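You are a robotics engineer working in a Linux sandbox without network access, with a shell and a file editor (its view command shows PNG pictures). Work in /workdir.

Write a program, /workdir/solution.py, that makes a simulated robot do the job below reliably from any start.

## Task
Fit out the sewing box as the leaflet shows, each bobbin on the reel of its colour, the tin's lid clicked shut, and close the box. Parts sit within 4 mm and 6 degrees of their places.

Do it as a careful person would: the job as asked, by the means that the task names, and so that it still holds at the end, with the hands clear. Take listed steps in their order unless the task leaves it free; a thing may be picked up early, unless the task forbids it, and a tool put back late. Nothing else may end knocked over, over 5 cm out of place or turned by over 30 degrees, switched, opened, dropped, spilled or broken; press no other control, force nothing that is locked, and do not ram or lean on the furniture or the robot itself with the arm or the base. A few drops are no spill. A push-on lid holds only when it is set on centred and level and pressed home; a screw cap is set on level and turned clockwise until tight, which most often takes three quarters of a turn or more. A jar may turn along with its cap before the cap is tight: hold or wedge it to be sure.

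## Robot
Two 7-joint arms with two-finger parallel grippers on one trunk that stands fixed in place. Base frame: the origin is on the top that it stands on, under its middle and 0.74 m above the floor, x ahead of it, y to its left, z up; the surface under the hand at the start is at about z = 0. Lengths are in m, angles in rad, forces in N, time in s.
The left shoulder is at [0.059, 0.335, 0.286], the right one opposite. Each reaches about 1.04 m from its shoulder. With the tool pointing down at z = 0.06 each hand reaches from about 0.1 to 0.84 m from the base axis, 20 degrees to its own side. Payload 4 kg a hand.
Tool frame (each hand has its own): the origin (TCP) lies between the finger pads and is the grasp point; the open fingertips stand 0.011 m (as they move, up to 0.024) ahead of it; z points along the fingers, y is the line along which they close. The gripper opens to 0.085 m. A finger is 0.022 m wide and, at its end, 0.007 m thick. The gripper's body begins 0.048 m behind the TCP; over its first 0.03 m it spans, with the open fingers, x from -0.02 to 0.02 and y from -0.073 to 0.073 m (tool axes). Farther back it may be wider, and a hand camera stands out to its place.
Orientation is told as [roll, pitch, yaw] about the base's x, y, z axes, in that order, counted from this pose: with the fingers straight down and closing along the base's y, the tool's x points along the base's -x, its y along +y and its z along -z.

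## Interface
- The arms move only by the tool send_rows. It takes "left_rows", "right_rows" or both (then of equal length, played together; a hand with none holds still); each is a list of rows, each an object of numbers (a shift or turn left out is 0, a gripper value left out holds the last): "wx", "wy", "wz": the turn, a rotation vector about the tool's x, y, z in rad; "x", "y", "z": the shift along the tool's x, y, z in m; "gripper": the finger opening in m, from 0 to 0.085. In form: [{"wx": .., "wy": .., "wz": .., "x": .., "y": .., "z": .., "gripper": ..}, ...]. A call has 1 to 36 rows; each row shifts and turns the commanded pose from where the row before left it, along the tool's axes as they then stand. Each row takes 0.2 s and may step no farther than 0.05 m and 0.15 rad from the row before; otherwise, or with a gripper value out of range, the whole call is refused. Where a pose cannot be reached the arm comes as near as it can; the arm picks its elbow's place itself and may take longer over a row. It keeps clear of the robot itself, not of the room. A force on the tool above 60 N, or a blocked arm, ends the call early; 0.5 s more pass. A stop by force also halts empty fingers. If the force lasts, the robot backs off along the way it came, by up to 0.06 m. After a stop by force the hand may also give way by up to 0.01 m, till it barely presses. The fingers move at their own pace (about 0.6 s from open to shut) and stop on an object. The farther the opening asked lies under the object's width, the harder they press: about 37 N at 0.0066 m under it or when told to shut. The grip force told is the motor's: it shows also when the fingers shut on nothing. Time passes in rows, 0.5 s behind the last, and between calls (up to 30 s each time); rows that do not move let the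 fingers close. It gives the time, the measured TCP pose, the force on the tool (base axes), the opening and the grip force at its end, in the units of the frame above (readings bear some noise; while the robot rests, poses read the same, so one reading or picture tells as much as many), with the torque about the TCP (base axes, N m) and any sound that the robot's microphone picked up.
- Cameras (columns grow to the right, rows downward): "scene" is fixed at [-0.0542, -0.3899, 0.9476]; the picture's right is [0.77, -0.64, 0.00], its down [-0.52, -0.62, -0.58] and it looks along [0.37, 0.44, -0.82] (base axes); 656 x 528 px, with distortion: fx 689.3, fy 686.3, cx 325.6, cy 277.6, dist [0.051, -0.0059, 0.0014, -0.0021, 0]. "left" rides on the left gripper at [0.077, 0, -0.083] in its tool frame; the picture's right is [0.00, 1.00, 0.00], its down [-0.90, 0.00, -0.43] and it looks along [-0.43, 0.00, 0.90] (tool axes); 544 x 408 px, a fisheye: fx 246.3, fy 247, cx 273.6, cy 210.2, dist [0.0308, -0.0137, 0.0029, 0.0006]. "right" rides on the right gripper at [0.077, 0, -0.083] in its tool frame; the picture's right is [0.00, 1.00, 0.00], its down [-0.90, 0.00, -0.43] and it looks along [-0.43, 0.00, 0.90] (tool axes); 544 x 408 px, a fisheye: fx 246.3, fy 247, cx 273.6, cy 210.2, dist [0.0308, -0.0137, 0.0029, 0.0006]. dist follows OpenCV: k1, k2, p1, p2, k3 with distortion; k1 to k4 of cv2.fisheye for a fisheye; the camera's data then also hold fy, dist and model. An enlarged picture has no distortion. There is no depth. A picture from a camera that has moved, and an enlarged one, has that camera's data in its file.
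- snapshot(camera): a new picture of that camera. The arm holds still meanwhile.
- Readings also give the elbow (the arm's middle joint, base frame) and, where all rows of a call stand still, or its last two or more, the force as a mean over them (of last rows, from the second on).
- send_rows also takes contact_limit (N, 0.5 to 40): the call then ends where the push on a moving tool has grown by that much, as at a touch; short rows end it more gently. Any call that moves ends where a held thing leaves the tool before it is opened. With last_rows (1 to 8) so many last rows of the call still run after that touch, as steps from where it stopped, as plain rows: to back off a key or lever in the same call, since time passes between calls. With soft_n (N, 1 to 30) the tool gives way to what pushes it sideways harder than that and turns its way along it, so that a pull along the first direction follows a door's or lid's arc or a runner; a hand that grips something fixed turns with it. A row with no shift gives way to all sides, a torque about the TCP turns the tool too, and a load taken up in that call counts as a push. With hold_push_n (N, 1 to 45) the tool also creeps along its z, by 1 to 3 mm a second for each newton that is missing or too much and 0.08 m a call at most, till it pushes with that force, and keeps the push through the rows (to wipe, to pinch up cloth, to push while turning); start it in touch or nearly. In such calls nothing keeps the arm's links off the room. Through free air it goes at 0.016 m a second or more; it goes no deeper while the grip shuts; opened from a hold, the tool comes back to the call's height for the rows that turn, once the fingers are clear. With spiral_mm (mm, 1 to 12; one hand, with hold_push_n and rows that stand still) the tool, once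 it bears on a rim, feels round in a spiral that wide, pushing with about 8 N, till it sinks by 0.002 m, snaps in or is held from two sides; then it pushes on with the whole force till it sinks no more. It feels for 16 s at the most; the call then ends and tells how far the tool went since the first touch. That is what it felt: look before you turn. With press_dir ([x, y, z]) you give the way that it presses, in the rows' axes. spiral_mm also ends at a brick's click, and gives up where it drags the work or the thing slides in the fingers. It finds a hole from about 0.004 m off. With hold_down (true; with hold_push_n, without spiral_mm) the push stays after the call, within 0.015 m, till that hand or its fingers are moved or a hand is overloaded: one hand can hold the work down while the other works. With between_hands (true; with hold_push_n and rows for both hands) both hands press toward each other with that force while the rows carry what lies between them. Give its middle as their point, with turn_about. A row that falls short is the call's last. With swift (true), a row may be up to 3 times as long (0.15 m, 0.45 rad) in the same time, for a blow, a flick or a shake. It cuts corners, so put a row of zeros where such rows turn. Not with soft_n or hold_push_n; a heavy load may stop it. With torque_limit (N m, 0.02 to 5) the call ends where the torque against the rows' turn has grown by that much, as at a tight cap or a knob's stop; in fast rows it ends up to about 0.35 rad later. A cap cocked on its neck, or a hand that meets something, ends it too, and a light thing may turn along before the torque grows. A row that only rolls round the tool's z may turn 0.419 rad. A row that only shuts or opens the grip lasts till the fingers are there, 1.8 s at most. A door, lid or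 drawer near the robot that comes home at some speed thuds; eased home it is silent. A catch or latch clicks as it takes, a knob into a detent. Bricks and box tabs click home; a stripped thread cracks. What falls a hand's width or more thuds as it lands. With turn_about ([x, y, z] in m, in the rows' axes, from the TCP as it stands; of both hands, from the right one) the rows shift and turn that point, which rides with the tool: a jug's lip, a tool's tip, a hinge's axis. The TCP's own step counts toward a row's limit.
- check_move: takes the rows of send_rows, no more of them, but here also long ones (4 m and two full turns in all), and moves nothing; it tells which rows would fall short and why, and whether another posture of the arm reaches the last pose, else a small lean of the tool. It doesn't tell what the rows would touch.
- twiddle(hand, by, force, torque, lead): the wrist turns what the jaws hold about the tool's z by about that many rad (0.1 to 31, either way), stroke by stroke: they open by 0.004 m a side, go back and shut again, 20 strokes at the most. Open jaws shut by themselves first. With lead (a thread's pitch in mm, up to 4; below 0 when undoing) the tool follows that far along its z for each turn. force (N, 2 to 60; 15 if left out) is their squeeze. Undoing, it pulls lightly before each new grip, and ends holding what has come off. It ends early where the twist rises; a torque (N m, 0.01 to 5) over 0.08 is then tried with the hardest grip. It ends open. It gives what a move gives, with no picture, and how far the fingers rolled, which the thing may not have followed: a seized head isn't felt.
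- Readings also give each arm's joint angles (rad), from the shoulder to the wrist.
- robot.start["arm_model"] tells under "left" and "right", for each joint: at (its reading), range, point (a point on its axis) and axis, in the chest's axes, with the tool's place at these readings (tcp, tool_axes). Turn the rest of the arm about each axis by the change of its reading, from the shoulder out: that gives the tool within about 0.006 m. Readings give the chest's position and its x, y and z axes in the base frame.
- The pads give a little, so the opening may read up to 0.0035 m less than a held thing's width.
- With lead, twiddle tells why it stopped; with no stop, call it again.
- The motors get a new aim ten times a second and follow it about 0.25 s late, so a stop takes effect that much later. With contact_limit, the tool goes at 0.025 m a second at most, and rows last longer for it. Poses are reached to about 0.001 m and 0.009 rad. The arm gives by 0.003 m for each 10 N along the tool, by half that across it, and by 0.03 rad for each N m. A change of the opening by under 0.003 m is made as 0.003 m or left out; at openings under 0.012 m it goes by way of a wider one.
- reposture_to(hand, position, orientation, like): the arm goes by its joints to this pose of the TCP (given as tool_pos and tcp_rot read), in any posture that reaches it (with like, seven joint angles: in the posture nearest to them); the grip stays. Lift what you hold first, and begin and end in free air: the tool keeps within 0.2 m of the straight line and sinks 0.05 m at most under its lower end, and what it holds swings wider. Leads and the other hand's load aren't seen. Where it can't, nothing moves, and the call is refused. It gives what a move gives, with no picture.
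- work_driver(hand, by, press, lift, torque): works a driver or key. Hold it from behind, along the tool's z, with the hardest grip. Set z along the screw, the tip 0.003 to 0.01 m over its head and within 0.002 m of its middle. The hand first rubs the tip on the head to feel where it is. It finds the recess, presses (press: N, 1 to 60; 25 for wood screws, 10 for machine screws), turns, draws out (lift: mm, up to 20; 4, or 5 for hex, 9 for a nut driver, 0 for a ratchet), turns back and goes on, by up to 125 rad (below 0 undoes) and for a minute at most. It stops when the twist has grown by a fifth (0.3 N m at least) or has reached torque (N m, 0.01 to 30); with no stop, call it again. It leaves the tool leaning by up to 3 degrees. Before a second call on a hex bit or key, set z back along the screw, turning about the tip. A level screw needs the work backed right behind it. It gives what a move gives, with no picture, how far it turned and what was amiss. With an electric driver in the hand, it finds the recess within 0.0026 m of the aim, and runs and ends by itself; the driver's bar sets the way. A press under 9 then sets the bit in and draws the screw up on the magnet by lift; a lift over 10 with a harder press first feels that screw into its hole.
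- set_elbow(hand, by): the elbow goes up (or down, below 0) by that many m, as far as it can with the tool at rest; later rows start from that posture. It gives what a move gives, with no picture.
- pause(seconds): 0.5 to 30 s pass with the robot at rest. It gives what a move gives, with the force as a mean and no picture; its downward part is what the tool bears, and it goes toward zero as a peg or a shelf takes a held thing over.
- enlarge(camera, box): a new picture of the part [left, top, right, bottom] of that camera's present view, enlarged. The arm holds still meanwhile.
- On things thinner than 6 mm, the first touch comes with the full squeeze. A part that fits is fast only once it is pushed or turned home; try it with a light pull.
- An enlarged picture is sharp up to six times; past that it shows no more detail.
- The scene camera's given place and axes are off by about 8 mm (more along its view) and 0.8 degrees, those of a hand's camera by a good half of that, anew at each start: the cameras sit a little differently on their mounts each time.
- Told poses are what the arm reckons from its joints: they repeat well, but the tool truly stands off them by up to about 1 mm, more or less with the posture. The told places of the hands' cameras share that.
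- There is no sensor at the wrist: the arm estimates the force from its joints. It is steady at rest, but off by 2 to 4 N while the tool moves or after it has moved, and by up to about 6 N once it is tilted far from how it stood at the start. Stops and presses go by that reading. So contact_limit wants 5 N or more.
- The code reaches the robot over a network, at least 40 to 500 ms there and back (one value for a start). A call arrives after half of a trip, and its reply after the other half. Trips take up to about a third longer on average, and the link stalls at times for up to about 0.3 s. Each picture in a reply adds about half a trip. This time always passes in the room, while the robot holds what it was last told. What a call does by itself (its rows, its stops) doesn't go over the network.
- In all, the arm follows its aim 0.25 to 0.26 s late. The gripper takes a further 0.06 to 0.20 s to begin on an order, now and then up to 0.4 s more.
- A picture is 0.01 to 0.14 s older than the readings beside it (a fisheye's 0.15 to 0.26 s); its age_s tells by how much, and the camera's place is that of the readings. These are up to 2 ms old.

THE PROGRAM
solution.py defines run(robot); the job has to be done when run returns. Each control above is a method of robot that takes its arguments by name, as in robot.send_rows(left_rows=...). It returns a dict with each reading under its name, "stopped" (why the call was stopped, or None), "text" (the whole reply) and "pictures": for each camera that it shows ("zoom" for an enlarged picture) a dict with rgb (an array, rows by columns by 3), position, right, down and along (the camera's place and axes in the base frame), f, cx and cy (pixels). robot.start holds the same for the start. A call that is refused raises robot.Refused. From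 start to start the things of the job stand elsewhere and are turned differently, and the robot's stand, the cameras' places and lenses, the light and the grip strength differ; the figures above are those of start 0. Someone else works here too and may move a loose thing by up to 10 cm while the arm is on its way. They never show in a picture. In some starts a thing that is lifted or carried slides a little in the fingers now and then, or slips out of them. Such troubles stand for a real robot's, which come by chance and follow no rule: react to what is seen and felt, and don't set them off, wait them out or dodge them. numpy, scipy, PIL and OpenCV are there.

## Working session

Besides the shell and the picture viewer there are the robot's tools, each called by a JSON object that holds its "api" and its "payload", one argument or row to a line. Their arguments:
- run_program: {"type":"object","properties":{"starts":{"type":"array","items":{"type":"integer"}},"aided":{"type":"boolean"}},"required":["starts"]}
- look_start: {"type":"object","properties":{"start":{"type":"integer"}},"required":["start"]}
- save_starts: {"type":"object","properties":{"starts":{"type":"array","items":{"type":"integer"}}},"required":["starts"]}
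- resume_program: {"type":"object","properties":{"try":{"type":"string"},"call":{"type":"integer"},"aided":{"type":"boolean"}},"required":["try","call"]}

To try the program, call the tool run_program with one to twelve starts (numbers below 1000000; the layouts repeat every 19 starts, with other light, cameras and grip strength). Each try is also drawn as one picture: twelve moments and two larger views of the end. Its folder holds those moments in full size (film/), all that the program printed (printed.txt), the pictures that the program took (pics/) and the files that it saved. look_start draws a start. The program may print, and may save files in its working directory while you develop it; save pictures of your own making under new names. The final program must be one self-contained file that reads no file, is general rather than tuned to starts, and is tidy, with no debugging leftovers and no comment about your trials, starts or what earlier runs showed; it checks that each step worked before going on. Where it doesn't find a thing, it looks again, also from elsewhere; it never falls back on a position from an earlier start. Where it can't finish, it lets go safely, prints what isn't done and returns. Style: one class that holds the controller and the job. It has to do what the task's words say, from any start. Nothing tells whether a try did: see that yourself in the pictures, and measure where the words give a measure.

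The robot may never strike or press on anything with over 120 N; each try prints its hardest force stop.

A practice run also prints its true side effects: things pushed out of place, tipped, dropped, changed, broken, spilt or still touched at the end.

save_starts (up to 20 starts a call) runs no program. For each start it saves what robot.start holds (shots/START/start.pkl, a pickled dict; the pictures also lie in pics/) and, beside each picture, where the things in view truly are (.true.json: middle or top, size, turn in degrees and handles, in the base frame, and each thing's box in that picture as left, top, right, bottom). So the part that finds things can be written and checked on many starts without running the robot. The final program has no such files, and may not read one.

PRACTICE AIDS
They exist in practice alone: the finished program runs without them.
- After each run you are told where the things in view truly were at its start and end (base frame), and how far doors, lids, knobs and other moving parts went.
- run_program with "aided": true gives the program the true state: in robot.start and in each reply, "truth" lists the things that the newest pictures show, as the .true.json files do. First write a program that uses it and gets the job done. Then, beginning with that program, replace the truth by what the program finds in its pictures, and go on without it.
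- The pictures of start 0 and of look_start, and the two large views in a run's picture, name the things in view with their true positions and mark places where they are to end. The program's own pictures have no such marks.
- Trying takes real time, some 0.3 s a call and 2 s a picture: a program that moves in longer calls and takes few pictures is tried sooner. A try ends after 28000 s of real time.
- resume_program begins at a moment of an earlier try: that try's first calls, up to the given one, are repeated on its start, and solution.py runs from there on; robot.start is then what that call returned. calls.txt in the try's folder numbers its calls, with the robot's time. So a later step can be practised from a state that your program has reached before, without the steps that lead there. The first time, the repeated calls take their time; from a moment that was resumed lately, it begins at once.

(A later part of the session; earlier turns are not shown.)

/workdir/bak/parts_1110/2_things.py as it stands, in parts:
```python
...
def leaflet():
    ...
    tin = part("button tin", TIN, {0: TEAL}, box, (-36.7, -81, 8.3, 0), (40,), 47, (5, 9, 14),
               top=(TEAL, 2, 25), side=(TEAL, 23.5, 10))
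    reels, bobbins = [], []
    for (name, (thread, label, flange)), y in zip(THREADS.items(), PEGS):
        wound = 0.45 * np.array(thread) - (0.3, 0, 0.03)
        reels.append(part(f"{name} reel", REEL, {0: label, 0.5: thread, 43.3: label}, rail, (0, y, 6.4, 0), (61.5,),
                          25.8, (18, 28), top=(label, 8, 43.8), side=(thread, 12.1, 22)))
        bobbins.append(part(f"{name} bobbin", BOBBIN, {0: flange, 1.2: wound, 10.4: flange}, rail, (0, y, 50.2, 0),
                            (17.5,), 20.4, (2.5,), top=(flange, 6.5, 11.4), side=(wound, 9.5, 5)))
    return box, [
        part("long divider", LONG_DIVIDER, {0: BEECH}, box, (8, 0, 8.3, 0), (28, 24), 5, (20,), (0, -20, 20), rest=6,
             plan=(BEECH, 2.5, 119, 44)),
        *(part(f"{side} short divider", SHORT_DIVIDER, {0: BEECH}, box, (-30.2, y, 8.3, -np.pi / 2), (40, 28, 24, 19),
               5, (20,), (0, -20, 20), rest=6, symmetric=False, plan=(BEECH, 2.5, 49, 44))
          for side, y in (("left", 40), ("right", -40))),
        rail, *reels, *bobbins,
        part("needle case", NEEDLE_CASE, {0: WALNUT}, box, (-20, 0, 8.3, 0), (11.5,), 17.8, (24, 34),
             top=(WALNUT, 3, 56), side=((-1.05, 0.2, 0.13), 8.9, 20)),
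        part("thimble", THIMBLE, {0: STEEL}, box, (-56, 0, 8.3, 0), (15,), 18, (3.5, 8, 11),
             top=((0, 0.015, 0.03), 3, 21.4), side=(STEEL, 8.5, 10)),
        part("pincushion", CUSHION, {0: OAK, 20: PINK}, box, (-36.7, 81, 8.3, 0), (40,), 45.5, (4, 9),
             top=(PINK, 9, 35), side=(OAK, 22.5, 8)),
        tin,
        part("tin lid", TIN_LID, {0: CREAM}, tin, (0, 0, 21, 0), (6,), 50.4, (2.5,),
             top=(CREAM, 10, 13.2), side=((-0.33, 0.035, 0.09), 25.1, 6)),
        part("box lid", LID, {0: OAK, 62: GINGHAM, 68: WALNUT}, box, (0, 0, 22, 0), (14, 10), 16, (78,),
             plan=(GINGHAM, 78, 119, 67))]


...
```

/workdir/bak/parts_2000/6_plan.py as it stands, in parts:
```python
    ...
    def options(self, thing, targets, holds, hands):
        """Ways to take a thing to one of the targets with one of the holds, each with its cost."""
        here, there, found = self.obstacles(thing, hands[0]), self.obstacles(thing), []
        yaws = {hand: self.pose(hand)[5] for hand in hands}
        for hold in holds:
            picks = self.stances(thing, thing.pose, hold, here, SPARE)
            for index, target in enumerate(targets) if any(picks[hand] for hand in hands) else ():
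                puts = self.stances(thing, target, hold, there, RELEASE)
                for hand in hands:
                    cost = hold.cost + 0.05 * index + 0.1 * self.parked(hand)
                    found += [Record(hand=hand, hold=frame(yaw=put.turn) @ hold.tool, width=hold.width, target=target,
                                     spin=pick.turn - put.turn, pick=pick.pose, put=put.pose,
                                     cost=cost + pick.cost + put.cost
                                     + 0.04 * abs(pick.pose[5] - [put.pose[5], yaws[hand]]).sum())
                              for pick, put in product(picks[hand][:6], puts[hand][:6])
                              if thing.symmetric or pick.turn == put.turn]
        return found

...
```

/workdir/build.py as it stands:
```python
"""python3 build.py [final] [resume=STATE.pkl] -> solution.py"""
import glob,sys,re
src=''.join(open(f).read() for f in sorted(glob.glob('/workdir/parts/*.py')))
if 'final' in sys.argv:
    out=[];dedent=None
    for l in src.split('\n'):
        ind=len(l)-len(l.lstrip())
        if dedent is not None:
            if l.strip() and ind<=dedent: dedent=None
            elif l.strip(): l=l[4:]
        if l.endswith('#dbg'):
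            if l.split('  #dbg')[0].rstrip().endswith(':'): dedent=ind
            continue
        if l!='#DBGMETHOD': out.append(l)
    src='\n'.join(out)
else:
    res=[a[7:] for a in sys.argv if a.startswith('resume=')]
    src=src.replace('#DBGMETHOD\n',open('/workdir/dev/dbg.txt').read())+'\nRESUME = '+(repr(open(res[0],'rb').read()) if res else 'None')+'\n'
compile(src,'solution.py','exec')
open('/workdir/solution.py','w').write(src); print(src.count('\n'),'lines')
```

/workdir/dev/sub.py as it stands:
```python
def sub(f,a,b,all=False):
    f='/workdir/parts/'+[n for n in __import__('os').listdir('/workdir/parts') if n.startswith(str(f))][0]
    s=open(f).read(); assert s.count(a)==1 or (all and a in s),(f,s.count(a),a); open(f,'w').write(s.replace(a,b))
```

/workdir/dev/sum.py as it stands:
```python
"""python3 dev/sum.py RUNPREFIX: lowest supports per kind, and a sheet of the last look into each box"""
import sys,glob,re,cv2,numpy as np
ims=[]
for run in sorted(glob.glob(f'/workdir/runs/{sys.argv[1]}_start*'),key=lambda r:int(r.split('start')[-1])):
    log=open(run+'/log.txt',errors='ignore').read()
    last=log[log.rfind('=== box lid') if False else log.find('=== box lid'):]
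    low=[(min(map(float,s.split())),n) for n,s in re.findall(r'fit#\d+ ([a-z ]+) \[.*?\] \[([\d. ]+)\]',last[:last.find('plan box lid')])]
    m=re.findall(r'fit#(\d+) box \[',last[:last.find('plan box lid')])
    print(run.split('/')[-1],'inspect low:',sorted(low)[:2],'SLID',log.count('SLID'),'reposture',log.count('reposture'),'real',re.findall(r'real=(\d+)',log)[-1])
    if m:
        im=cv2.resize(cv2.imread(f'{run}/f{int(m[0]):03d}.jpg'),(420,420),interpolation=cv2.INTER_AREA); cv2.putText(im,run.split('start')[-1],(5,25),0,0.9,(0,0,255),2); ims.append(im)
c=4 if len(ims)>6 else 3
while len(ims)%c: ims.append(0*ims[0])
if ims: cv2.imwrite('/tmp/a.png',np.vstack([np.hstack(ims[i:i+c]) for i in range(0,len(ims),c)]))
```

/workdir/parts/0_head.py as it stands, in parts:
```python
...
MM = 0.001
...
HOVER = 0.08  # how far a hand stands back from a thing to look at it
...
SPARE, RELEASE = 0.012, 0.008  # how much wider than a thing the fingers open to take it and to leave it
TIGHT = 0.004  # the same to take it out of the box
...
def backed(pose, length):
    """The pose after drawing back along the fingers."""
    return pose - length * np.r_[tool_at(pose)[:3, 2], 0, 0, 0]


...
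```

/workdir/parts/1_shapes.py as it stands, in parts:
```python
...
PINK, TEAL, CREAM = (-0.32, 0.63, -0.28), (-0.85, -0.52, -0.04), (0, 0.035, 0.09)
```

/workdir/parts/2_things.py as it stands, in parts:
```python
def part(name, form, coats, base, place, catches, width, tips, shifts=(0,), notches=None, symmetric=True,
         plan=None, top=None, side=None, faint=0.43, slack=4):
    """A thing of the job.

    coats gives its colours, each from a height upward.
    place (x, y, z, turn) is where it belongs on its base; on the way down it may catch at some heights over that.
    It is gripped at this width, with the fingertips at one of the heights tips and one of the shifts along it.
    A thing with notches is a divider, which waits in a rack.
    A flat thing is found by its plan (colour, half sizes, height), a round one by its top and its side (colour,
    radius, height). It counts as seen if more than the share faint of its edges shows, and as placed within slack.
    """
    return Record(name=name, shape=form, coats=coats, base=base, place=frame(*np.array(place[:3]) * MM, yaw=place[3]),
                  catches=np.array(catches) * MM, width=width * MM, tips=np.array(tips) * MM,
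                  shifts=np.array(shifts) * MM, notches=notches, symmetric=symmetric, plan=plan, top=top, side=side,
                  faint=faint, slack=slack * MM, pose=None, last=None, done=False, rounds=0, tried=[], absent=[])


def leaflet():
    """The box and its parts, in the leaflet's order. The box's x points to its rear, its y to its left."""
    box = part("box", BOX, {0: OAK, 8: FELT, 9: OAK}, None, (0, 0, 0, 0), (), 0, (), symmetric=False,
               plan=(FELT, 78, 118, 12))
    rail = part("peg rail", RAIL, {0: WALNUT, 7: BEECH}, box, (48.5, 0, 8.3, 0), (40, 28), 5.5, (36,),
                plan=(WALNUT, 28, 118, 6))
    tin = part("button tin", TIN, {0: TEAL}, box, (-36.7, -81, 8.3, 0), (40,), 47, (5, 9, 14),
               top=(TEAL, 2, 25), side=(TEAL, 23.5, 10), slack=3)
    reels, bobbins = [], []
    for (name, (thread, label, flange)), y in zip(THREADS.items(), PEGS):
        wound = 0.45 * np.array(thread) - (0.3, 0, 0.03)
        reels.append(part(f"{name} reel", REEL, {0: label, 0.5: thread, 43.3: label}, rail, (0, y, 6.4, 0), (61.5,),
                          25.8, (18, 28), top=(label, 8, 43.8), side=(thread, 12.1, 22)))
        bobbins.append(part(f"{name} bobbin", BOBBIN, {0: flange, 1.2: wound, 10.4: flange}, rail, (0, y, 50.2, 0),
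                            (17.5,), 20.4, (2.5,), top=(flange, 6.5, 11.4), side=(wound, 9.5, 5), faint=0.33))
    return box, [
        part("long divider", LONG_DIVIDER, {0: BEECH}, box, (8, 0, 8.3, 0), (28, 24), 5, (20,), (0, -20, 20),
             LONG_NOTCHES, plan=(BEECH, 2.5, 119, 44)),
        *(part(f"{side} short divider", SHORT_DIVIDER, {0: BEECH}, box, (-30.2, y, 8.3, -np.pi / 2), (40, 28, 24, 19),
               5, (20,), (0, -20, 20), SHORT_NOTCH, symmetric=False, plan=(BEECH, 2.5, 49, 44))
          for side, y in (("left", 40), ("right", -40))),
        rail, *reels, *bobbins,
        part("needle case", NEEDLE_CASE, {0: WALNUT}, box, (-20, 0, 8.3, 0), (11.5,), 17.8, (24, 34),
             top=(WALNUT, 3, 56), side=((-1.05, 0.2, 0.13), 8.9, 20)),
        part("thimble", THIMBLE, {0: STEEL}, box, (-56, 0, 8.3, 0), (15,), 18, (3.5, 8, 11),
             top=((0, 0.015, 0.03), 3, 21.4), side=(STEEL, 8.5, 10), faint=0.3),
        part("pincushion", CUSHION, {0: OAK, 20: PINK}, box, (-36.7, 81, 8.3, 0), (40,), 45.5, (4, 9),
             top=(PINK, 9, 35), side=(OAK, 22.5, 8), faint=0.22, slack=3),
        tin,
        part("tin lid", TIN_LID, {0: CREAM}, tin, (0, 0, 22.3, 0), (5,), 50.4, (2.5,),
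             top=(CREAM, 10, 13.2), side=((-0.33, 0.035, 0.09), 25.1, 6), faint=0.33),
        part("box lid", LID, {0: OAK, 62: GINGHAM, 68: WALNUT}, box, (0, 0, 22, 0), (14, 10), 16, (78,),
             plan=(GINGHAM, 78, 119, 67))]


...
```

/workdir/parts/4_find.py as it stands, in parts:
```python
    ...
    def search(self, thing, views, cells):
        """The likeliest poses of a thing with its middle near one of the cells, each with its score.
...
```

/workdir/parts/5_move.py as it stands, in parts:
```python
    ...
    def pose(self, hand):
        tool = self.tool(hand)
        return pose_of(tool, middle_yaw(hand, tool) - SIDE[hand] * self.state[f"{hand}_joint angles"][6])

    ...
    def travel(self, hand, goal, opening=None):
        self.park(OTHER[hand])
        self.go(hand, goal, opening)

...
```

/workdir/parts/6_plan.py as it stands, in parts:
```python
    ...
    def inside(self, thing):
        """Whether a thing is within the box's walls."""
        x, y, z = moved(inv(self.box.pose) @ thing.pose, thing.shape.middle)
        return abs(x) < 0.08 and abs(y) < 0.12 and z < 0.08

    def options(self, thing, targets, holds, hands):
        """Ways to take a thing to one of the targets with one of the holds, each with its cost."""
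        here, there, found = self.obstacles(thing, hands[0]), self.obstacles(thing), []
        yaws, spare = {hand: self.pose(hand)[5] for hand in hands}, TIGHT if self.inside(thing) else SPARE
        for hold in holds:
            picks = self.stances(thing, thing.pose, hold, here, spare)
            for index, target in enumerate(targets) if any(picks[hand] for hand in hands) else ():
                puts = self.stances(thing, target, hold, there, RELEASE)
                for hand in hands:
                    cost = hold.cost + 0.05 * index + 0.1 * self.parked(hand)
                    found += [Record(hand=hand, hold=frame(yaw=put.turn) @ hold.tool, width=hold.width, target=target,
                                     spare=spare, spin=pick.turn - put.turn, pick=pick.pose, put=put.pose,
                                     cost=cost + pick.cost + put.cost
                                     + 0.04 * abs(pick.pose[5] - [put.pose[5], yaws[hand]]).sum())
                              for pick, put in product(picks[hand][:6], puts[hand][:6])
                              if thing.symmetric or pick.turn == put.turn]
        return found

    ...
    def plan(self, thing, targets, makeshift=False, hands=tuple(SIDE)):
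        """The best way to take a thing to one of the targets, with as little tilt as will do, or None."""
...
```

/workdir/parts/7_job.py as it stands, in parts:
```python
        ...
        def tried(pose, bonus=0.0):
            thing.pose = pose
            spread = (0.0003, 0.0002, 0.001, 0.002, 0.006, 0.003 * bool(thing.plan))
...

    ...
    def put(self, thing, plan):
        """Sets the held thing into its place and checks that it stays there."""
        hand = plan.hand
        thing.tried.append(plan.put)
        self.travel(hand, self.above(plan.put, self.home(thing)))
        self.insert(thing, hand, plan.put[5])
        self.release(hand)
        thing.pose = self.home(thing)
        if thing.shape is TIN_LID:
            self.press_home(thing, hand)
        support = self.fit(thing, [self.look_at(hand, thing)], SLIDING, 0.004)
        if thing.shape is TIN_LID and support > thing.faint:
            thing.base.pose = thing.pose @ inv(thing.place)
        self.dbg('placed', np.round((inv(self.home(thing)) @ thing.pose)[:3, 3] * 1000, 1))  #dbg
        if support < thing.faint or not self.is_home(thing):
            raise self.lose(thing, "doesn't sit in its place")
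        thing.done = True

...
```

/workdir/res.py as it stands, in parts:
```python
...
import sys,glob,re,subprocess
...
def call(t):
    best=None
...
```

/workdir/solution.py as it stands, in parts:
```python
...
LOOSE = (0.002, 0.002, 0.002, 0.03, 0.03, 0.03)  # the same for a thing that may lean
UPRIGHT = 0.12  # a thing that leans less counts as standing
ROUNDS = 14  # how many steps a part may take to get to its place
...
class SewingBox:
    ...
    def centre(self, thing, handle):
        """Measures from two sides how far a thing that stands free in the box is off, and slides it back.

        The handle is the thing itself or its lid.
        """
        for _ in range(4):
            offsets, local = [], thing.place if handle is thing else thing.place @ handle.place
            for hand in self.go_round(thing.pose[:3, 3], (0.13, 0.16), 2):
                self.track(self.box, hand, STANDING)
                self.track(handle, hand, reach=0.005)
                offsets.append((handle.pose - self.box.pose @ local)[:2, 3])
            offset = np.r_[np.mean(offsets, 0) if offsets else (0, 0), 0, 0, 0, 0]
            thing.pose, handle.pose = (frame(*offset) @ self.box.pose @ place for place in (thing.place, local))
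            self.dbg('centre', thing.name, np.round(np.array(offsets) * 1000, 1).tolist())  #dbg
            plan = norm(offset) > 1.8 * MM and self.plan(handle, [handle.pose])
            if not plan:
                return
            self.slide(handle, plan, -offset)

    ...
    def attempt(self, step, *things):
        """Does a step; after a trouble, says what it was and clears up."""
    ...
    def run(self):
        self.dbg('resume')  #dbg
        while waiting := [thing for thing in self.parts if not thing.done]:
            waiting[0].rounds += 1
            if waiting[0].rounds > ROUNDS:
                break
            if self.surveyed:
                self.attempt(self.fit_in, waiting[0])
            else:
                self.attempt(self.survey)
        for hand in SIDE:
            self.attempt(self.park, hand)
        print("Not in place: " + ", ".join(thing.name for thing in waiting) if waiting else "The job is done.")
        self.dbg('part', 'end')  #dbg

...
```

```bash
cd /workdir && grep -vE "^   \[|check|votes|routes|sweep" runs/034_start59/log.txt | awk '/=== long divider/{f=1} /=== peg rail/{exit} f' | grep -v "examined.*\] 0\.[012][0-9]* [0-9]* \(True\|False\)" | cut -c1-170 | head -80
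grep -h "fit#.* button tin" runs/02[4-9]*/log.txt runs/03*/log.txt | sed 's/.*\] \[\([0-9. ]*\)\] at \[\(.*\)\].*/\1/' | awk 'NF==1{print $1}' | sort -n | uniq -c | head -24 | tr '\n' ';'; grep -B1 "TROUBLE the button tin isn't where" runs/0[23]*/log.txt | grep "fit#" | cut -c1-150
```

```text
=== long divider t=224.5 real=333
  plan long divider left [0.437 0.5   0.05  0.    0.    1.428] [0.288 0.188 0.053 0.    0.    1.502] 1.15
  fit#1 long divider [-0.1  0.7  0.   0.   0.  -0.2] [0.83] at [436.8 501.    6. ] -98.21
  fit#2 long divider [0.2 0.9 0.  0.  0.  0. ] [0.72] at [437.2 501.8   6. ] -98.21
  TROUBLE the long divider has slipped out of the fingers 
=== long divider t=254.6 real=355
  survey2 8 views
  guess long divider 0.3 [421. 506.  21.] 0.45
  survey3 3 views
  examined long divider 0.15 0.53 [] 0.43 741 False [422. 504.  29.] 0.98
  notch [1.14 1.14 0.24 0.24]
  fit#3 box [0.3 0.5 0.3 0.  0.  0.3] [0.79] at [280.7 189.2   0.3] -93.91
  fit#4 box [-0.3 -0.5 -0.4  0.   0.   0.1] [0.85] at [280.4 188.7  -0.1] -93.91
  plan long divider left [0.445 0.573 0.046 0.592 0.002 1.423] [0.368 0.015 0.165 0.785 0.    3.142] 2.97
  plan long divider left [0.423 0.432 0.046 0.592 0.002 1.423] [0.512 0.015 0.165 0.785 0.    3.142] 2.97
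  fit#5 long divider [1.7 0.1 0.  0.  0.  2.6] [0.37] at [440.6 501.9  17.7] -98.14
  TROUBLE the long divider isn't where it was 
=== long divider t=375.0 real=453
  survey4 8 views
  guess long divider 0.28 [425. 504.  25.] 0.67
  survey5 3 views
  examined long divider 0.16 0.52 [] 0.43 684 False [422. 504.  27.] 1.38
  notch [1.75 1.75 0.28 0.28]
  plan long divider left [ 0.415  0.433  0.048 -0.187  0.     4.564] [ 0.5    0.041  0.165 -0.785  0.     0.4  ] 2.83
  fit#6 long divider [-0.4 -0.   0.   0.   0.  -3.2] [0.45] at [441.1 501.2  23.6] -98.76
  TROUBLE the long divider isn't between the fingers 
=== long divider t=487.9 real=517
  survey6 8 views
  guess long divider 0.35 [433. 507.  25.] 0.04
  survey7 3 views
  examined long divider 0.31 0.74 [] 0.64 737 False [432. 507.  27.] 0.0
  examined long divider 0.3 0.74 [] 0.63 737 False [432. 507.  27.] 0.0
  examined long divider 0.23 0.7 [] 0.61 685 False [432. 507.  27.] 3.14
  examined long divider 0.19 0.7 [] 0.6 684 False [432. 507.  27.] 3.14
  notch [1.95 1.95]
  plan long divider left [0.432 0.508 0.053 0.    0.25  4.547] [0.288 0.189 0.054 0.    0.25  4.644] 3.05
  fit#7 long divider [ 0.1 -0.4  0.   0.   0.   0.2] [0.82] at [432.  506.5   6.6] -99.46
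  fit#8 long divider [-0.8 -0.2  0.   0.   0.  -2.4] [0.72] at [431.1 506.4   6.6] -99.6
  fit#9 long divider [ 0.3  0.5  0.8 -1.6 -1.1  0.2] [0.75] at [287.7 188.2 104. ] -94.37
  grip 0.75 0.8 [ 0.6  0.4 -0.7] [-0.001 -0.002 -0.001]
  fit#10 box [ 0.  -0.2  0.1  0.   0.  -0.6] [0.82] at [280.4 188.5   0. ] -93.94
  fit#11 box [ 0.  -0.2  0.4  0.   0.  -0.6] [0.77] at [280.5 188.3   0.4] -93.98
  lower 26 [-0.2  0.  -0.5 -1.   1.  -4. ]
  lower 22 [-0.3  0.5  0.2 -3.   3.  -4. ]
  lower 0 [-0.3 -0.5  0.3 -3.   0.   2. ]
  fit#12 long divider [ 0.4  0.1  1.3 -0.  -0.8 -0.3] [0.68] at [288.1 187.9   7.9] -93.81
  grip 0.68 0.73 [ 0.1  0.6 -1.1] [-0.001 -0.     0.   ]
  rise 0.3 [-0.4 -0.5]
  fit#13 long divider [-0.1 -0.1  0.   0.   0.   0.7] [0.8] at [288.4 187.6   8.7] -93.94
  placed [-0.  -0.1 -0. ]
=== left short divider t=618.5 real=604
  fit#14 left short divider [ -1.1   1.5   0.    0.    0.  -24.7] [0.35] at [402.1 507.3   6. ] 80.47
  TROUBLE the left short divider isn't where it was 
=== left short divider t=637.6 real=614
  survey8 8 views
  guess left short divider 0.46 [398. 511.  24.] 0.07
  survey9 3 views
  examined left short divider 0.3 0.73 [] 0.6 481 False [398. 511.  27.] 0.0
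  examined left short divider 0.27 0.67 [] 0.56 489 False [398. 511.  27.] 0.0
  examined left short divider 0.25 0.66 [] 0.55 486 False [398. 511.  27.] 3.14
  examined left short divider 0.23 0.64 [] 0.55 497 False [398. 511.  27.] 3.14
  notch [1.77 0.63]
  fit#15 left short divider [-0.1  0.   0.   0.   0.   1.7] [0.67] at [398.3 511.2   6.6] 80.63
  notch [0.5  0.12]
  plan left short divider left [ 0.398  0.512  0.053  0.    -0.25   1.407] [ 0.252  0.23   0.055  0.    -0.25   3.072] 2.13
  fit#16 left short divider [ 0.2 -0.   0.   0.   0.  -0.3] [0.7] at [398.5 511.1   6.6] 80.62
  fit#17 left short divider [ 0.2  0.1  0.   0.   0.  -2.4] [0.71] at [398.7 511.2   6.6] 80.48
  fit#18 left short divider [-0.3 -0.7  0.7 -0.3 -1.2 -2.6] [0.75] at [252.9 231.1 103.9] -183.95
  grip 0.75 0.8 [-0.4  0.8 -0.6] [-0.001  0.     0.003]
  fit#19 box [-0.   1.4 -0.8  0.   0.   1.7] [0.75] at [280.4 189.7  -0.4] -93.88
  fit#20 box [ 0.1 -0.3  0.3  0.   0.   0.2] [0.79] at [280.5 189.5  -0. ] -93.87
  lower 38 [-0.   0.1 -0.5  2.  -0.   0.6]
  lower 26 [ 0.2 -0.2  0.5  3.   0.   0.6]
  lower 22 [-0.2  0.4 -0.2  2.  -0.   0.6]
  lower 17 [ 0.1  0.2 -0.2 -4.   2.   1.6]
  lower 0 [-0.6  0.1  0.4  2.   0.  -2.4]
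  fit#21 left short divider [ 0.1 -0.   0.5  0.5  1.4 -2.8] [0.69] at [252.5 231.4   8.2] -183.83
  grip 0.69 0.74 [ 0.1  0.1 -0.5] [0.001 0.001 0.003]
  rise 0.4 [ 0.1 -0.6]
  fit#22 left short divider [-0.6 -0.3  0.   0.   0.   2.8] [0.79] at [252.5 231.1   8.3] -183.71
      1 0.32;      3 0.34;      3 0.35;      2 0.36;      1 0.37;      7 0.38;      4 0.39;      4 0.4;      1 0.41;      4 0.42;      3 0.43;      5 0.44;      6 0.45;      5 0.46;      5 0.47;      2 0.48;      7 0.49;      4 0.5;      6 0.51;      6 0.52;      4 0.53;      8 0.54;     10 0.55;      8 0.56;runs/033_start25/log.txt-  fit#135 button tin [0.  0.3 0.  0.  0.  0. ] [0.42] at [248.6 100.7   8. ] -86.86
runs/034_start59/log.txt-  fit#130 button tin [-0.1 -0.4  0.   0.   0.  -0. ] [0.38] at [239.4 111.5   7.8] -93.72
runs/034_start59/log.txt-  fit#136 button tin [-1.   0.4  0.   0.   0.   0. ] [0.38] at [238.5 111.6   7.9] -93.73
runs/034_start59/log.txt-  fit#162 button tin [0.6 1.8 0.  0.  0.  0. ] [0.39] at [239.8 113.1   7.9] -93.77
```

```bash
cd /workdir && python3 - <<'E'
exec(open('dev/sub.py').read())
sub(6,"""        yaws, spare = {hand: self.pose(hand)[5] for hand in hands}, TIGHT if self.inside(thing) else SPARE
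""","""        yaws = {hand: self.pose(hand)[5] for hand in hands}
        spare = RELEASE if thing.done else TIGHT if self.inside(thing) else SPARE
""")
sub(7,"""        hand = plan.hand
        self.travel(hand, backed(plan.pick, HOVER), plan.width + SPARE)
""","""        hand = plan.hand
        thing.tried.append(plan.pick)
        self.travel(hand, backed(plan.pick, HOVER), plan.width + plan.spare)
""")
sub(2,"side=(TEAL, 23.5, 10), slack=3)","side=(TEAL, 23.5, 10), faint=0.33, slack=3)")
E
cat > dev/t82.py <<'E'
import glob,re,numpy as np
for f in sorted(glob.glob('runs/0[23]*/log.txt')):
    run=f.split('/')[1]
    if int(run[:3])<24 or run[:3] in('029','031','032'): continue
    L=open(f).read().split('\n')
    for i,l in enumerate(L):
        m=re.match(r"\s+TROUBLE the (.*?) (isn't where it was|doesn't sit.*|is blocked.*|isn't between.*|doesn't go home|hasn't clicked)",l)
        if not m: continue
        p=[x for x in L[max(0,i-25):i] if 'fit#' in x and m[1] in x]
        n=[x for x in L[i:i+900] if 'examined '+m[1] in x and ' False ' in x and float(re.search(r'\] ([\d.]+) \d+',x)[1])>0.28]
        if not p: continue
        a=re.search(r'\[([\d. ]+)\] at \[(.*?)\]',p[-1]); xy=np.array(a[2].split(),float)
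        d=n and np.linalg.norm(np.array(re.search(r'False \[(.*?)\]',n[0])[1].split(),float)[:2]-xy[:2]).round()
        print(run[:3],run[9:],m[1],'|',m[2][:14],a[1],'moved',d)
E
python3 dev/t82.py
```

```text
024 41 thimble | isn't where it 0.18 moved 11.0
024 44 yellow reel | isn't between  0.75 moved 67.0
026 32 green reel | doesn't sit in 0.42 moved 1.0
026 63 yellow reel | isn't between  0.75 moved 87.0
027 35 thimble | isn't where it 0.16 moved 7.0
027 36 red reel | isn't between  0.84 moved 86.0
027 48 peg rail | isn't where it 0.18 moved 55.0
027 48 green reel | doesn't sit in 0.4 moved 3.0
027 48 thimble | isn't where it 0.06 moved []
028 45 blue reel | doesn't sit in 0.35 moved 2.0
028 45 yellow bobbin | isn't where it 0.22 moved 516.0
028 46 purple reel | isn't between  0.79 moved 53.0
028 47 needle case | isn't where it 0.41 moved 0.0
028 51 green reel | isn't between  0.83 moved 57.0
033 25 green bobbin | isn't between  0.6 moved 14.0
033 25 button tin | isn't where it 0.42 moved 2.0
033 54 thimble | isn't where it 0.19 moved 7.0
033 55 box lid | isn't where it 0.19 moved 99.0
034 58 purple reel | isn't between  0.79 moved 56.0
034 59 long divider | isn't where it 0.37 moved 19.0
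034 59 long divider | isn't between  0.45 moved 11.0
034 59 left short divider | isn't where it 0.35 moved 6.0
034 59 right short divider | isn't where it 0.3 moved 7.0
034 59 green reel | isn't between  0.8 moved 95.0
034 59 button tin | isn't where it 0.38 moved 2.0
034 59 button tin | isn't where it 0.38 moved 3.0
034 59 button tin | isn't where it 0.39 moved 1.0
034 62 red bobbin | isn't between  0.69 moved 79.0
```

```bash
cd /workdir && python3 - <<'E'
exec(open('dev/sub.py').read())
sub(2,"side=(TEAL, 23.5, 10), faint=0.33, slack=3)","side=(TEAL, 23.5, 10), slack=3)")
sub(2,"side=(wound, 9.5, 5), faint=0.33))","side=(wound, 9.5, 5)))")
sub(2,"25.1, 6), faint=0.33),","25.1, 6)),")
sub(2,"side=None, faint=0.43, slack=4):","side=None, faint=None, slack=4):")
sub(2,"""                  faint=faint, slack=slack * MM, pose=None, last=None, done=False, rounds=0, tried=[], absent=[])
""","""                  faint=faint or (0.43 if plan else 0.33), slack=slack * MM,
                  pose=None, last=None, done=False, rounds=0, tried=[], absent=[])
""")
E
grep -n faint parts/*.py | cut -c1-150; python3 dev/sum.py 034; python3 res.py 034_start59 | tail -4
```

```text
parts/2_things.py:2:         plan=None, top=None, side=None, faint=None, slack=4):
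parts/2_things.py:10:    radius, height). It counts as seen if more than the share faint of its edges shows, and as placed within slack.
parts/2_things.py:15:                  faint=faint or (0.43 if plan else 0.33), slack=slack * MM,
parts/2_things.py:44:             top=((0, 0.015, 0.03), 3, 21.4), side=(STEEL, 8.5, 10), faint=0.3),
parts/2_things.py:46:             top=(PINK, 9, 35), side=(OAK, 22.5, 8), faint=0.22, slack=3),
parts/7_job.py:188:        if self.fit(thing, [view], spread, reach) < thing.faint:
parts/7_job.py:377:        if thing.shape is TIN_LID and support > thing.faint:
parts/7_job.py:380:        if support < thing.faint or not self.is_home(thing):
parts/7_job.py:486:            if support < thing.faint:
034_start57 inspect low: [(0.41, 'red reel'), (0.46, 'pincushion')] SLID 2 reposture 6 real 1300
034_start58 inspect low: [(0.36, 'pincushion'), (0.38, 'tin lid')] SLID 1 reposture 7 real 1069
034_start59 inspect low: [(0.38, 'pincushion'), (0.4, 'tin lid')] SLID 2 reposture 24 real 1883
034_start60 inspect low: [(0.42, 'pincushion'), (0.43, 'pincushion')] SLID 0 reposture 6 real 1058
034_start61 inspect low: [(0.39, 'red reel'), (0.4, 'blue bobbin')] SLID 3 reposture 9 real 1255
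034_start62 inspect low: [(0.39, 'red bobbin'), (0.39, 'tin lid')] SLID 1 reposture 11 real 1192
30 2221.5 button tin 1050
31 2305.8 tin lid 1090
32 2366.5 box lid 1119
33 2585.8 end 1238
```

View /tmp/a.png

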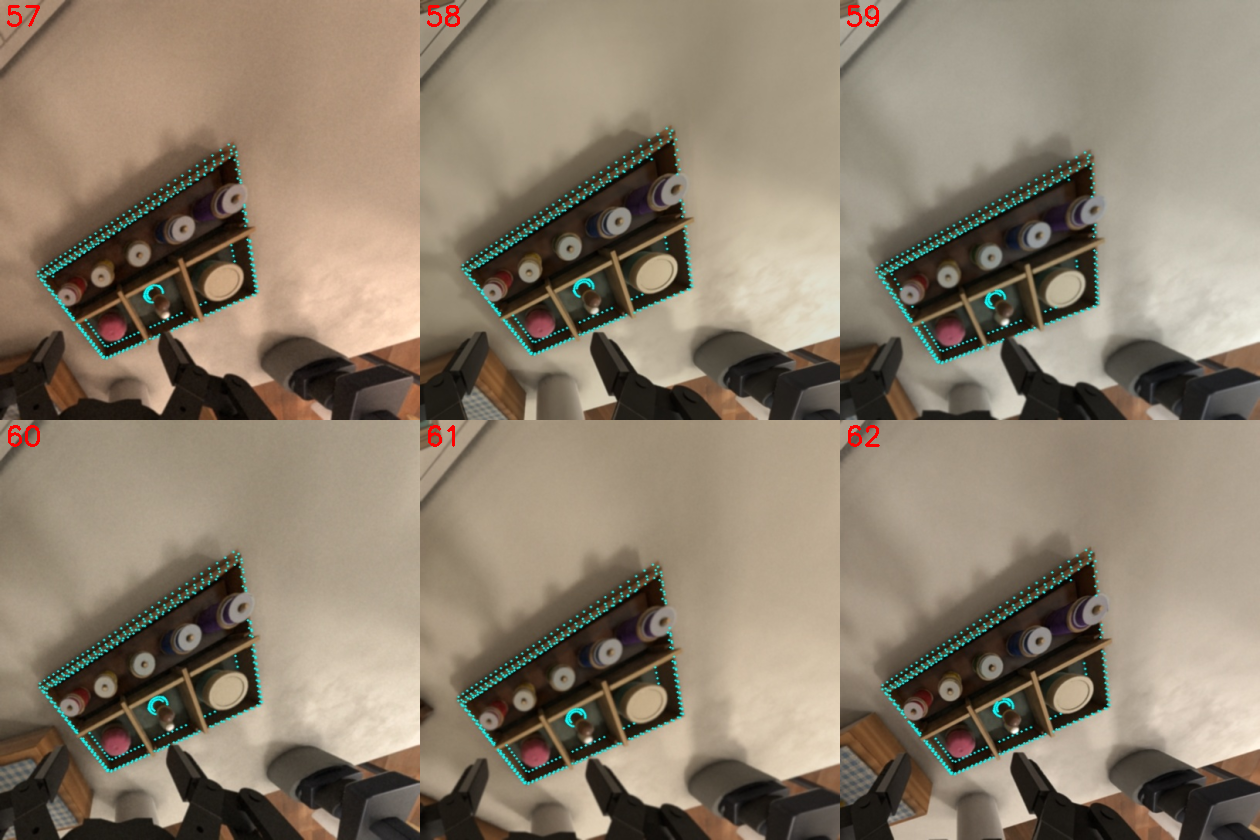

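```bash
cd /workdir && python3 - <<'E'
exec(open('dev/sub.py').read())
sub(2,"pose=None, last=None, done=False, rounds=0, tried=[], absent=[])","pose=None, last=None, done=False, off=0.0, rounds=0, tried=[], absent=[])")
sub(7,"""        for _ in range(4):
            offsets, local =""","""        for slides in range(6):
            offsets, local =""")
sub(7,"""            plan = norm(offset) > 1.8 * MM and self.plan(handle, [handle.pose])
""","""            thing.off = norm(offset)
            plan = thing.off > 1.8 * MM and slides < 5 and self.plan(handle, [handle.pose])
""")
sub(7,"""        while waiting := [thing for thing in self.parts if not thing.done]:
            waiting[0].rounds += 1
            if waiting[0].rounds > ROUNDS:
                break
            if self.surveyed:
                self.attempt(self.fit_in, waiting[0])
""","""        while thing := next((thing for thing in self.parts if not thing.done), None):
            thing.rounds += 1
            if thing.rounds > ROUNDS:
                break
            if self.surveyed:
                self.attempt(self.fit_in, thing)
""")
sub(7,"""        print("Not in place: " + ", ".join(thing.name for thing in waiting) if waiting else "The job is done.")
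""","""        amiss = [thing.name for thing in self.parts if not thing.done or thing.off > TOLERANCE]
        print("Not in place: " + ", ".join(amiss) if amiss else "The job is done.")
""")
sub(0,"""UPRIGHT = 0.12""","""TOLERANCE = 0.004  # how far a part may sit from its place
UPRIGHT = 0.12""")
E
python3 build.py final && awk 'length>120{print FILENAME": "FNR": "length}' solution.py; python3 dev/unused.py; python3 build.py
```

```text
1853 lines
unused def __init__
unused local lose self
1947 lines
```

{"api": "run_program", "payload": {
  "starts": [64,65,66,68,69,70]
}}

```text
start 64: the program ran to its end; ended at 1020 s after 639 calls; force stops 0; side effects: none; picture: runs/035_start64/film.png
truly, at the start (base frame, m): sewing box middle [0.314, 0.198, 0.018], turned -82.0 degrees; long divider middle [0.496, 0.454, 0.026], turned -81.0 degrees; short divider middle [0.463, 0.449, 0.026], turned -81.0 degrees; short divider middle [0.429, 0.444, 0.026], turned -81.0 degrees; peg rail middle [0.338, -0.103, 0.034], turned -88.0 degrees; cotton reel middle [0.437, -0.126, 0.022], turned -10.0 degrees; full bobbin middle [0.399, -0.065, 0.006], turned 104.0 degrees; cotton reel middle [0.164, 0.25, 0.022], turned 126.0 degrees; full bobbin middle [0.194, 0.0, 0.006], turned 162.0 degrees; cotton reel middle [0.474, -0.05, 0.022], turned 160.0 degrees; full bobbin middle [0.171, 0.089, 0.006], turned -89.0 degrees; cotton reel middle [0.09, -0.04, 0.022], turned -125.0 degrees; full bobbin middle [0.147, -0.011, 0.006], turned -146.0 degrees; cotton reel middle [0.102, 0.223, 0.022], turned 107.0 degrees; full bobbin middle [0.46, 0.191, 0.006], turned -28.0 degrees; felt pincushion middle [0.472, 0.072, 0.018], turned -51.0 degrees
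truly, at the end (base frame, m): sewing box middle [0.314, 0.198, 0.018], turned -82.0 degrees; long divider middle [0.322, 0.199, 0.028], turned -82.0 degrees; short divider middle [0.289, 0.154, 0.028], turned 8.0 degrees; short divider middle [0.278, 0.233, 0.028], turned 7.0 degrees; peg rail middle [0.361, 0.206, 0.042], turned -82.0 degrees; cotton reel middle [0.349, 0.296, 0.038], turned -2.0 degrees; full bobbin middle [0.349, 0.295, 0.066], turned 112.0 degrees; cotton reel middle [0.354, 0.251, 0.038], turned 164.0 degrees; full bobbin middle [0.355, 0.25, 0.066], turned 170.0 degrees; cotton reel middle [0.361, 0.205, 0.038], turned 153.0 degrees; full bobbin middle [0.361, 0.206, 0.066], turned -81.0 degrees; cotton reel middle [0.367, 0.161, 0.038], turned 32.0 degrees; full bobbin middle [0.367, 0.161, 0.066], turned -148.0 degrees; cotton reel middle [0.373, 0.117, 0.038], turned 55.0 degrees; full bobbin middle [0.373, 0.117, 0.066], turned -50.0 degrees; felt pincushion middle [0.267, 0.273, 0.026], turned 18.0 degrees
The job is done.

start 65: the program ran to its end; ended at 1061 s after 647 calls; force stops 0; side effects: none; picture: runs/035_start65/film.png
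truly, at the start (base frame, m): sewing box middle [0.286, 0.09, 0.018], turned -88.0 degrees; long divider middle [0.486, 0.324, 0.026], turned -79.0 degrees; short divider middle [0.453, 0.318, 0.026], turned -79.0 degrees; short divider middle [0.419, 0.312, 0.026], turned -79.0 degrees; peg rail middle [0.325, -0.193, 0.034], turned -90.0 degrees; cotton reel middle [0.219, -0.181, 0.022], turned 141.0 degrees; full bobbin middle [0.127, 0.185, 0.006], turned -152.0 degrees; cotton reel middle [0.224, -0.254, 0.022], turned -123.0 degrees; full bobbin middle [0.169, -0.202, 0.006], turned -156.0 degrees; cotton reel middle [0.12, -0.074, 0.022], turned -159.0 degrees; full bobbin middle [0.402, -0.258, 0.006], turned 5.0 degrees; cotton reel middle [0.074, -0.142, 0.022], turned -74.0 degrees; full bobbin middle [0.071, 0.094, 0.006], turned -14.0 degrees; cotton reel middle [0.254, -0.33, 0.022], turned 158.0 degrees; full bobbin middle [0.15, 0.058, 0.006], turned 68.0 degrees; felt pincushion middle [0.453, 0.009, 0.018], turned -96.0 degrees
truly, at the end (base frame, m): sewing box middle [0.287, 0.091, 0.018], turned -88.0 degrees; long divider middle [0.295, 0.09, 0.028], turned -88.0 degrees; short divider middle [0.255, 0.129, 0.028], turned 2.0 degrees; short divider middle [0.258, 0.049, 0.028], turned 2.0 degrees; peg rail middle [0.335, 0.092, 0.042], turned -88.0 degrees; cotton reel middle [0.332, 0.182, 0.038], turned 159.0 degrees; full bobbin middle [0.333, 0.183, 0.066], turned -151.0 degrees; cotton reel middle [0.333, 0.137, 0.038], turned -137.0 degrees; full bobbin middle [0.334, 0.137, 0.066], turned -155.0 degrees; cotton reel middle [0.335, 0.091, 0.038], turned -157.0 degrees; full bobbin middle [0.335, 0.092, 0.066], turned 37.0 degrees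; cotton reel middle [0.337, 0.046, 0.038], turned 33.0 degrees; full bobbin middle [0.336, 0.047, 0.066], turned 78.0 degrees; cotton reel middle [0.337, 0.002, 0.038], turned 160.0 degrees; full bobbin middle [0.338, 0.003, 0.066], turned 15.0 degrees; felt pincushion middle [0.247, 0.171, 0.026], turned -109.0 degrees
The job is done.

start 66: the program ran to its end; ended at 1065 s after 636 calls; force stops 0; side effects: none; picture: runs/035_start66/film.png
truly, at the start (base frame, m): sewing box middle [0.285, 0.185, 0.018], turned -90.0 degrees; long divider middle [0.493, 0.427, 0.026], turned -101.0 degrees; short divider middle [0.46, 0.434, 0.026], turned -101.0 degrees; short divider middle [0.426, 0.44, 0.026], turned -101.0 degrees; peg rail middle [0.318, -0.099, 0.034], turned -86.0 degrees; cotton reel middle [0.46, 0.036, 0.022], turned -25.0 degrees; full bobbin middle [0.216, -0.214, 0.006], turned -70.0 degrees; cotton reel middle [0.125, 0.174, 0.022], turned -173.0 degrees; full bobbin middle [0.141, 0.017, 0.006], turned 54.0 degrees; cotton reel middle [0.174, -0.052, 0.022], turned 29.0 degrees; full bobbin middle [0.465, 0.1, 0.006], turned -53.0 degrees; cotton reel middle [0.444, 0.198, 0.022], turned -126.0 degrees; full bobbin middle [0.151, 0.115, 0.006], turned 95.0 degrees; cotton reel middle [0.417, -0.06, 0.022], turned 84.0 degrees; full bobbin middle [0.022, -0.171, 0.006], turned -83.0 degrees; felt pincushion middle [0.539, -0.094, 0.018], turned 22.0 degrees
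truly, at the end (base frame, m): sewing box middle [0.286, 0.187, 0.018], turned -90.0 degrees; long divider middle [0.294, 0.186, 0.028], turned -90.0 degrees; short divider middle [0.255, 0.146, 0.028], turned -1.0 degrees; short divider middle [0.256, 0.227, 0.028], turned 0.0 degrees; peg rail middle [0.335, 0.187, 0.042], turned -90.0 degrees; cotton reel middle [0.336, 0.277, 0.038], turned -24.0 degrees; cotton reel middle [0.336, 0.186, 0.038], turned 29.0 degrees; full bobbin middle [0.335, 0.187, 0.066], turned -53.0 degrees; cotton reel middle [0.335, 0.141, 0.038], turned -66.0 degrees; cotton reel middle [0.335, 0.096, 0.038], turned 84.0 degrees; felt pincushion middle [0.25, 0.268, 0.026], turned 38.0 degrees; steel thimble middle [0.231, 0.187, 0.019], turned -82.0 degrees; button tin middle [0.25, 0.105, 0.022], turned -88.0 degrees; box lid middle [0.287, 0.187, 0.074], turned -90.0 degrees; tin lid middle [0.25, 0.105, 0.037], turned 91.0 degrees; leaflet middle [0.454, -0.475, 0.133], turned -90.0 degrees
The job is done.

start 68: the program ran to its end; ended at 1791 s after 922 calls; force stops 0; side effects: none; picture: runs/035_start68/film.png
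truly, at the start (base frame, m): sewing box middle [0.253, 0.166, 0.018], turned 112.0 degrees; long divider middle [0.448, 0.433, 0.026], turned -95.0 degrees; short divider middle [0.414, 0.436, 0.026], turned -95.0 degrees; short divider middle [0.38, 0.439, 0.026], turned -95.0 degrees; peg rail middle [0.345, -0.145, 0.034], turned -90.0 degrees; cotton reel middle [0.068, -0.068, 0.022], turned -76.0 degrees; full bobbin middle [0.268, -0.215, 0.006], turned 113.0 degrees; cotton reel middle [0.431, 0.184, 0.022], turned -141.0 degrees; full bobbin middle [0.222, -0.2, 0.006], turned 175.0 degrees; cotton reel middle [0.228, -0.056, 0.022], turned -146.0 degrees; full bobbin middle [0.429, -0.105, 0.006], turned -79.0 degrees; cotton reel middle [0.235, -0.134, 0.022], turned -57.0 degrees; full bobbin middle [0.443, -0.26, 0.006], turned 1.0 degrees; cotton reel middle [0.452, 0.071, 0.022], turned 99.0 degrees; full bobbin middle [0.444, 0.123, 0.006], turned 26.0 degrees; felt pincushion middle [0.475, 0.254, 0.018], turned -97.0 degrees
truly, at the end (base frame, m): sewing box middle [0.254, 0.166, 0.018], turned 112.0 degrees; long divider middle [0.246, 0.164, 0.028], turned 112.0 degrees; short divider middle [0.297, 0.14, 0.028], turned -159.0 degrees; short divider middle [0.267, 0.215, 0.028], turned -158.0 degrees; peg rail middle [0.21, 0.149, 0.042], turned -68.0 degrees; cotton reel middle [0.243, 0.064, 0.038], turned -99.0 degrees; full bobbin middle [0.243, 0.064, 0.066], turned 135.0 degrees; cotton reel middle [0.227, 0.106, 0.038], turned -149.0 degrees; full bobbin middle [0.226, 0.106, 0.066], turned 173.0 degrees; cotton reel middle [0.21, 0.149, 0.038], turned 145.0 degrees; full bobbin middle [0.21, 0.148, 0.066], turned -58.0 degrees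; cotton reel middle [0.193, 0.19, 0.038], turned -80.0 degrees; full bobbin middle [0.193, 0.191, 0.066], turned 26.0 degrees; cotton reel middle [0.177, 0.232, 0.038], turned 90.0 degrees; full bobbin middle [0.177, 0.232, 0.066], turned 33.0 degrees; felt pincushion middle [0.318, 0.105, 0.026], turned -89.0 degrees
At 498 s: the long divider doesn't go home
At 775 s: the long divider doesn't go home
The job is done.

start 69: the program ran to its end; ended at 1236 s after 720 calls; force stops 0; side effects: none; picture: runs/035_start69/film.png
truly, at the start (base frame, m): sewing box middle [0.285, 0.185, 0.018], turned -90.0 degrees; long divider middle [0.493, 0.479, 0.026], turned -60.0 degrees; short divider middle [0.464, 0.462, 0.026], turned -60.0 degrees; short divider middle [0.435, 0.445, 0.026], turned -60.0 degrees; peg rail middle [0.372, -0.128, 0.034], turned -91.0 degrees; cotton reel middle [0.44, -0.205, 0.022], turned 11.0 degrees; full bobbin middle [0.096, 0.262, 0.006], turned 35.0 degrees; cotton reel middle [0.46, 0.005, 0.022], turned -74.0 degrees; full bobbin middle [0.309, -0.321, 0.006], turned -36.0 degrees; cotton reel middle [0.193, -0.168, 0.022], turned -41.0 degrees; full bobbin middle [0.196, -0.007, 0.006], turned 13.0 degrees; cotton reel middle [0.276, -0.026, 0.022], turned -135.0 degrees; full bobbin middle [0.231, -0.214, 0.006], turned 9.0 degrees; cotton reel middle [0.084, 0.092, 0.022], turned -24.0 degrees; full bobbin middle [0.421, 0.156, 0.006], turned -57.0 degrees; felt pincushion middle [0.428, 0.078, 0.018], turned -90.0 degrees
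truly, at the end (base frame, m): sewing box middle [0.285, 0.184, 0.018], turned -90.0 degrees; long divider middle [0.292, 0.184, 0.028], turned -90.0 degrees; short divider middle [0.254, 0.223, 0.028], turned 0.0 degrees; short divider middle [0.254, 0.143, 0.028], turned 0.0 degrees; peg rail middle [0.333, 0.184, 0.042], turned -90.0 degrees; cotton reel middle [0.332, 0.274, 0.038], turned 11.0 degrees; full bobbin middle [0.333, 0.274, 0.066], turned 20.0 degrees; cotton reel middle [0.333, 0.229, 0.038], turned -29.0 degrees; full bobbin middle [0.333, 0.228, 0.066], turned -6.0 degrees; cotton reel middle [0.332, 0.183, 0.038], turned -26.0 degrees; full bobbin middle [0.332, 0.184, 0.066], turned 13.0 degrees; cotton reel middle [0.332, 0.137, 0.038], turned -75.0 degrees; full bobbin middle [0.333, 0.138, 0.066], turned 9.0 degrees; cotton reel middle [0.332, 0.094, 0.038], turned -110.0 degrees; full bobbin middle [0.332, 0.094, 0.066], turned -71.0 degrees; felt pincushion middle [0.247, 0.264, 0.026], turned -105.0 degrees
At 651 s: the purple reel isn't between the fingers
The job is done.

start 70: the program ran to its end; ended at 1506 s after 866 calls; force stops 0; side effects: none; picture: runs/035_start70/film.png
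truly, at the start (base frame, m): sewing box middle [0.289, 0.184, 0.018], turned -79.0 degrees; long divider middle [0.496, 0.463, 0.026], turned -88.0 degrees; short divider middle [0.462, 0.462, 0.026], turned -88.0 degrees; short divider middle [0.428, 0.46, 0.026], turned -88.0 degrees; peg rail middle [0.35, -0.122, 0.034], turned -93.0 degrees; cotton reel middle [0.067, -0.109, 0.022], turned 165.0 degrees; full bobbin middle [0.134, 0.157, 0.006], turned 130.0 degrees; cotton reel middle [0.199, -0.009, 0.022], turned 58.0 degrees; full bobbin middle [0.287, -0.092, 0.006], turned 87.0 degrees; cotton reel middle [0.129, 0.091, 0.022], turned 86.0 degrees; full bobbin middle [0.131, 0.043, 0.006], turned -157.0 degrees; cotton reel middle [0.177, -0.113, 0.022], turned -56.0 degrees; full bobbin middle [0.245, -0.147, 0.006], turned -111.0 degrees; cotton reel middle [0.173, -0.191, 0.022], turned -86.0 degrees; full bobbin middle [0.288, -0.236, 0.006], turned -95.0 degrees; felt pincushion middle [0.45, 0.096, 0.018], turned -14.0 degrees
truly, at the end (base frame, m): sewing box middle [0.29, 0.184, 0.018], turned -79.0 degrees; long divider middle [0.298, 0.186, 0.028], turned -79.0 degrees; short divider middle [0.252, 0.218, 0.028], turned 11.0 degrees; short divider middle [0.267, 0.139, 0.028], turned 11.0 degrees; peg rail middle [0.337, 0.193, 0.042], turned -79.0 degrees; cotton reel middle [0.32, 0.282, 0.038], turned -123.0 degrees; full bobbin middle [0.319, 0.281, 0.066], turned 141.0 degrees; cotton reel middle [0.328, 0.238, 0.038], turned 123.0 degrees; full bobbin middle [0.328, 0.238, 0.066], turned 105.0 degrees; cotton reel middle [0.337, 0.192, 0.038], turned 83.0 degrees; full bobbin middle [0.337, 0.193, 0.066], turned -132.0 degrees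; cotton reel middle [0.346, 0.148, 0.038], turned 15.0 degrees; full bobbin middle [0.346, 0.149, 0.066], turned -86.0 degrees; cotton reel middle [0.354, 0.104, 0.038], turned -59.0 degrees; full bobbin middle [0.355, 0.105, 0.066], turned -84.0 degrees; felt pincushion middle [0.238, 0.257, 0.026], turned -18.0 degrees
At 96 s: the box is not to be seen
At 421 s: the left short divider has slipped out of the fingers
At 797 s: the yellow reel isn't between the fingers
The job is done.
```

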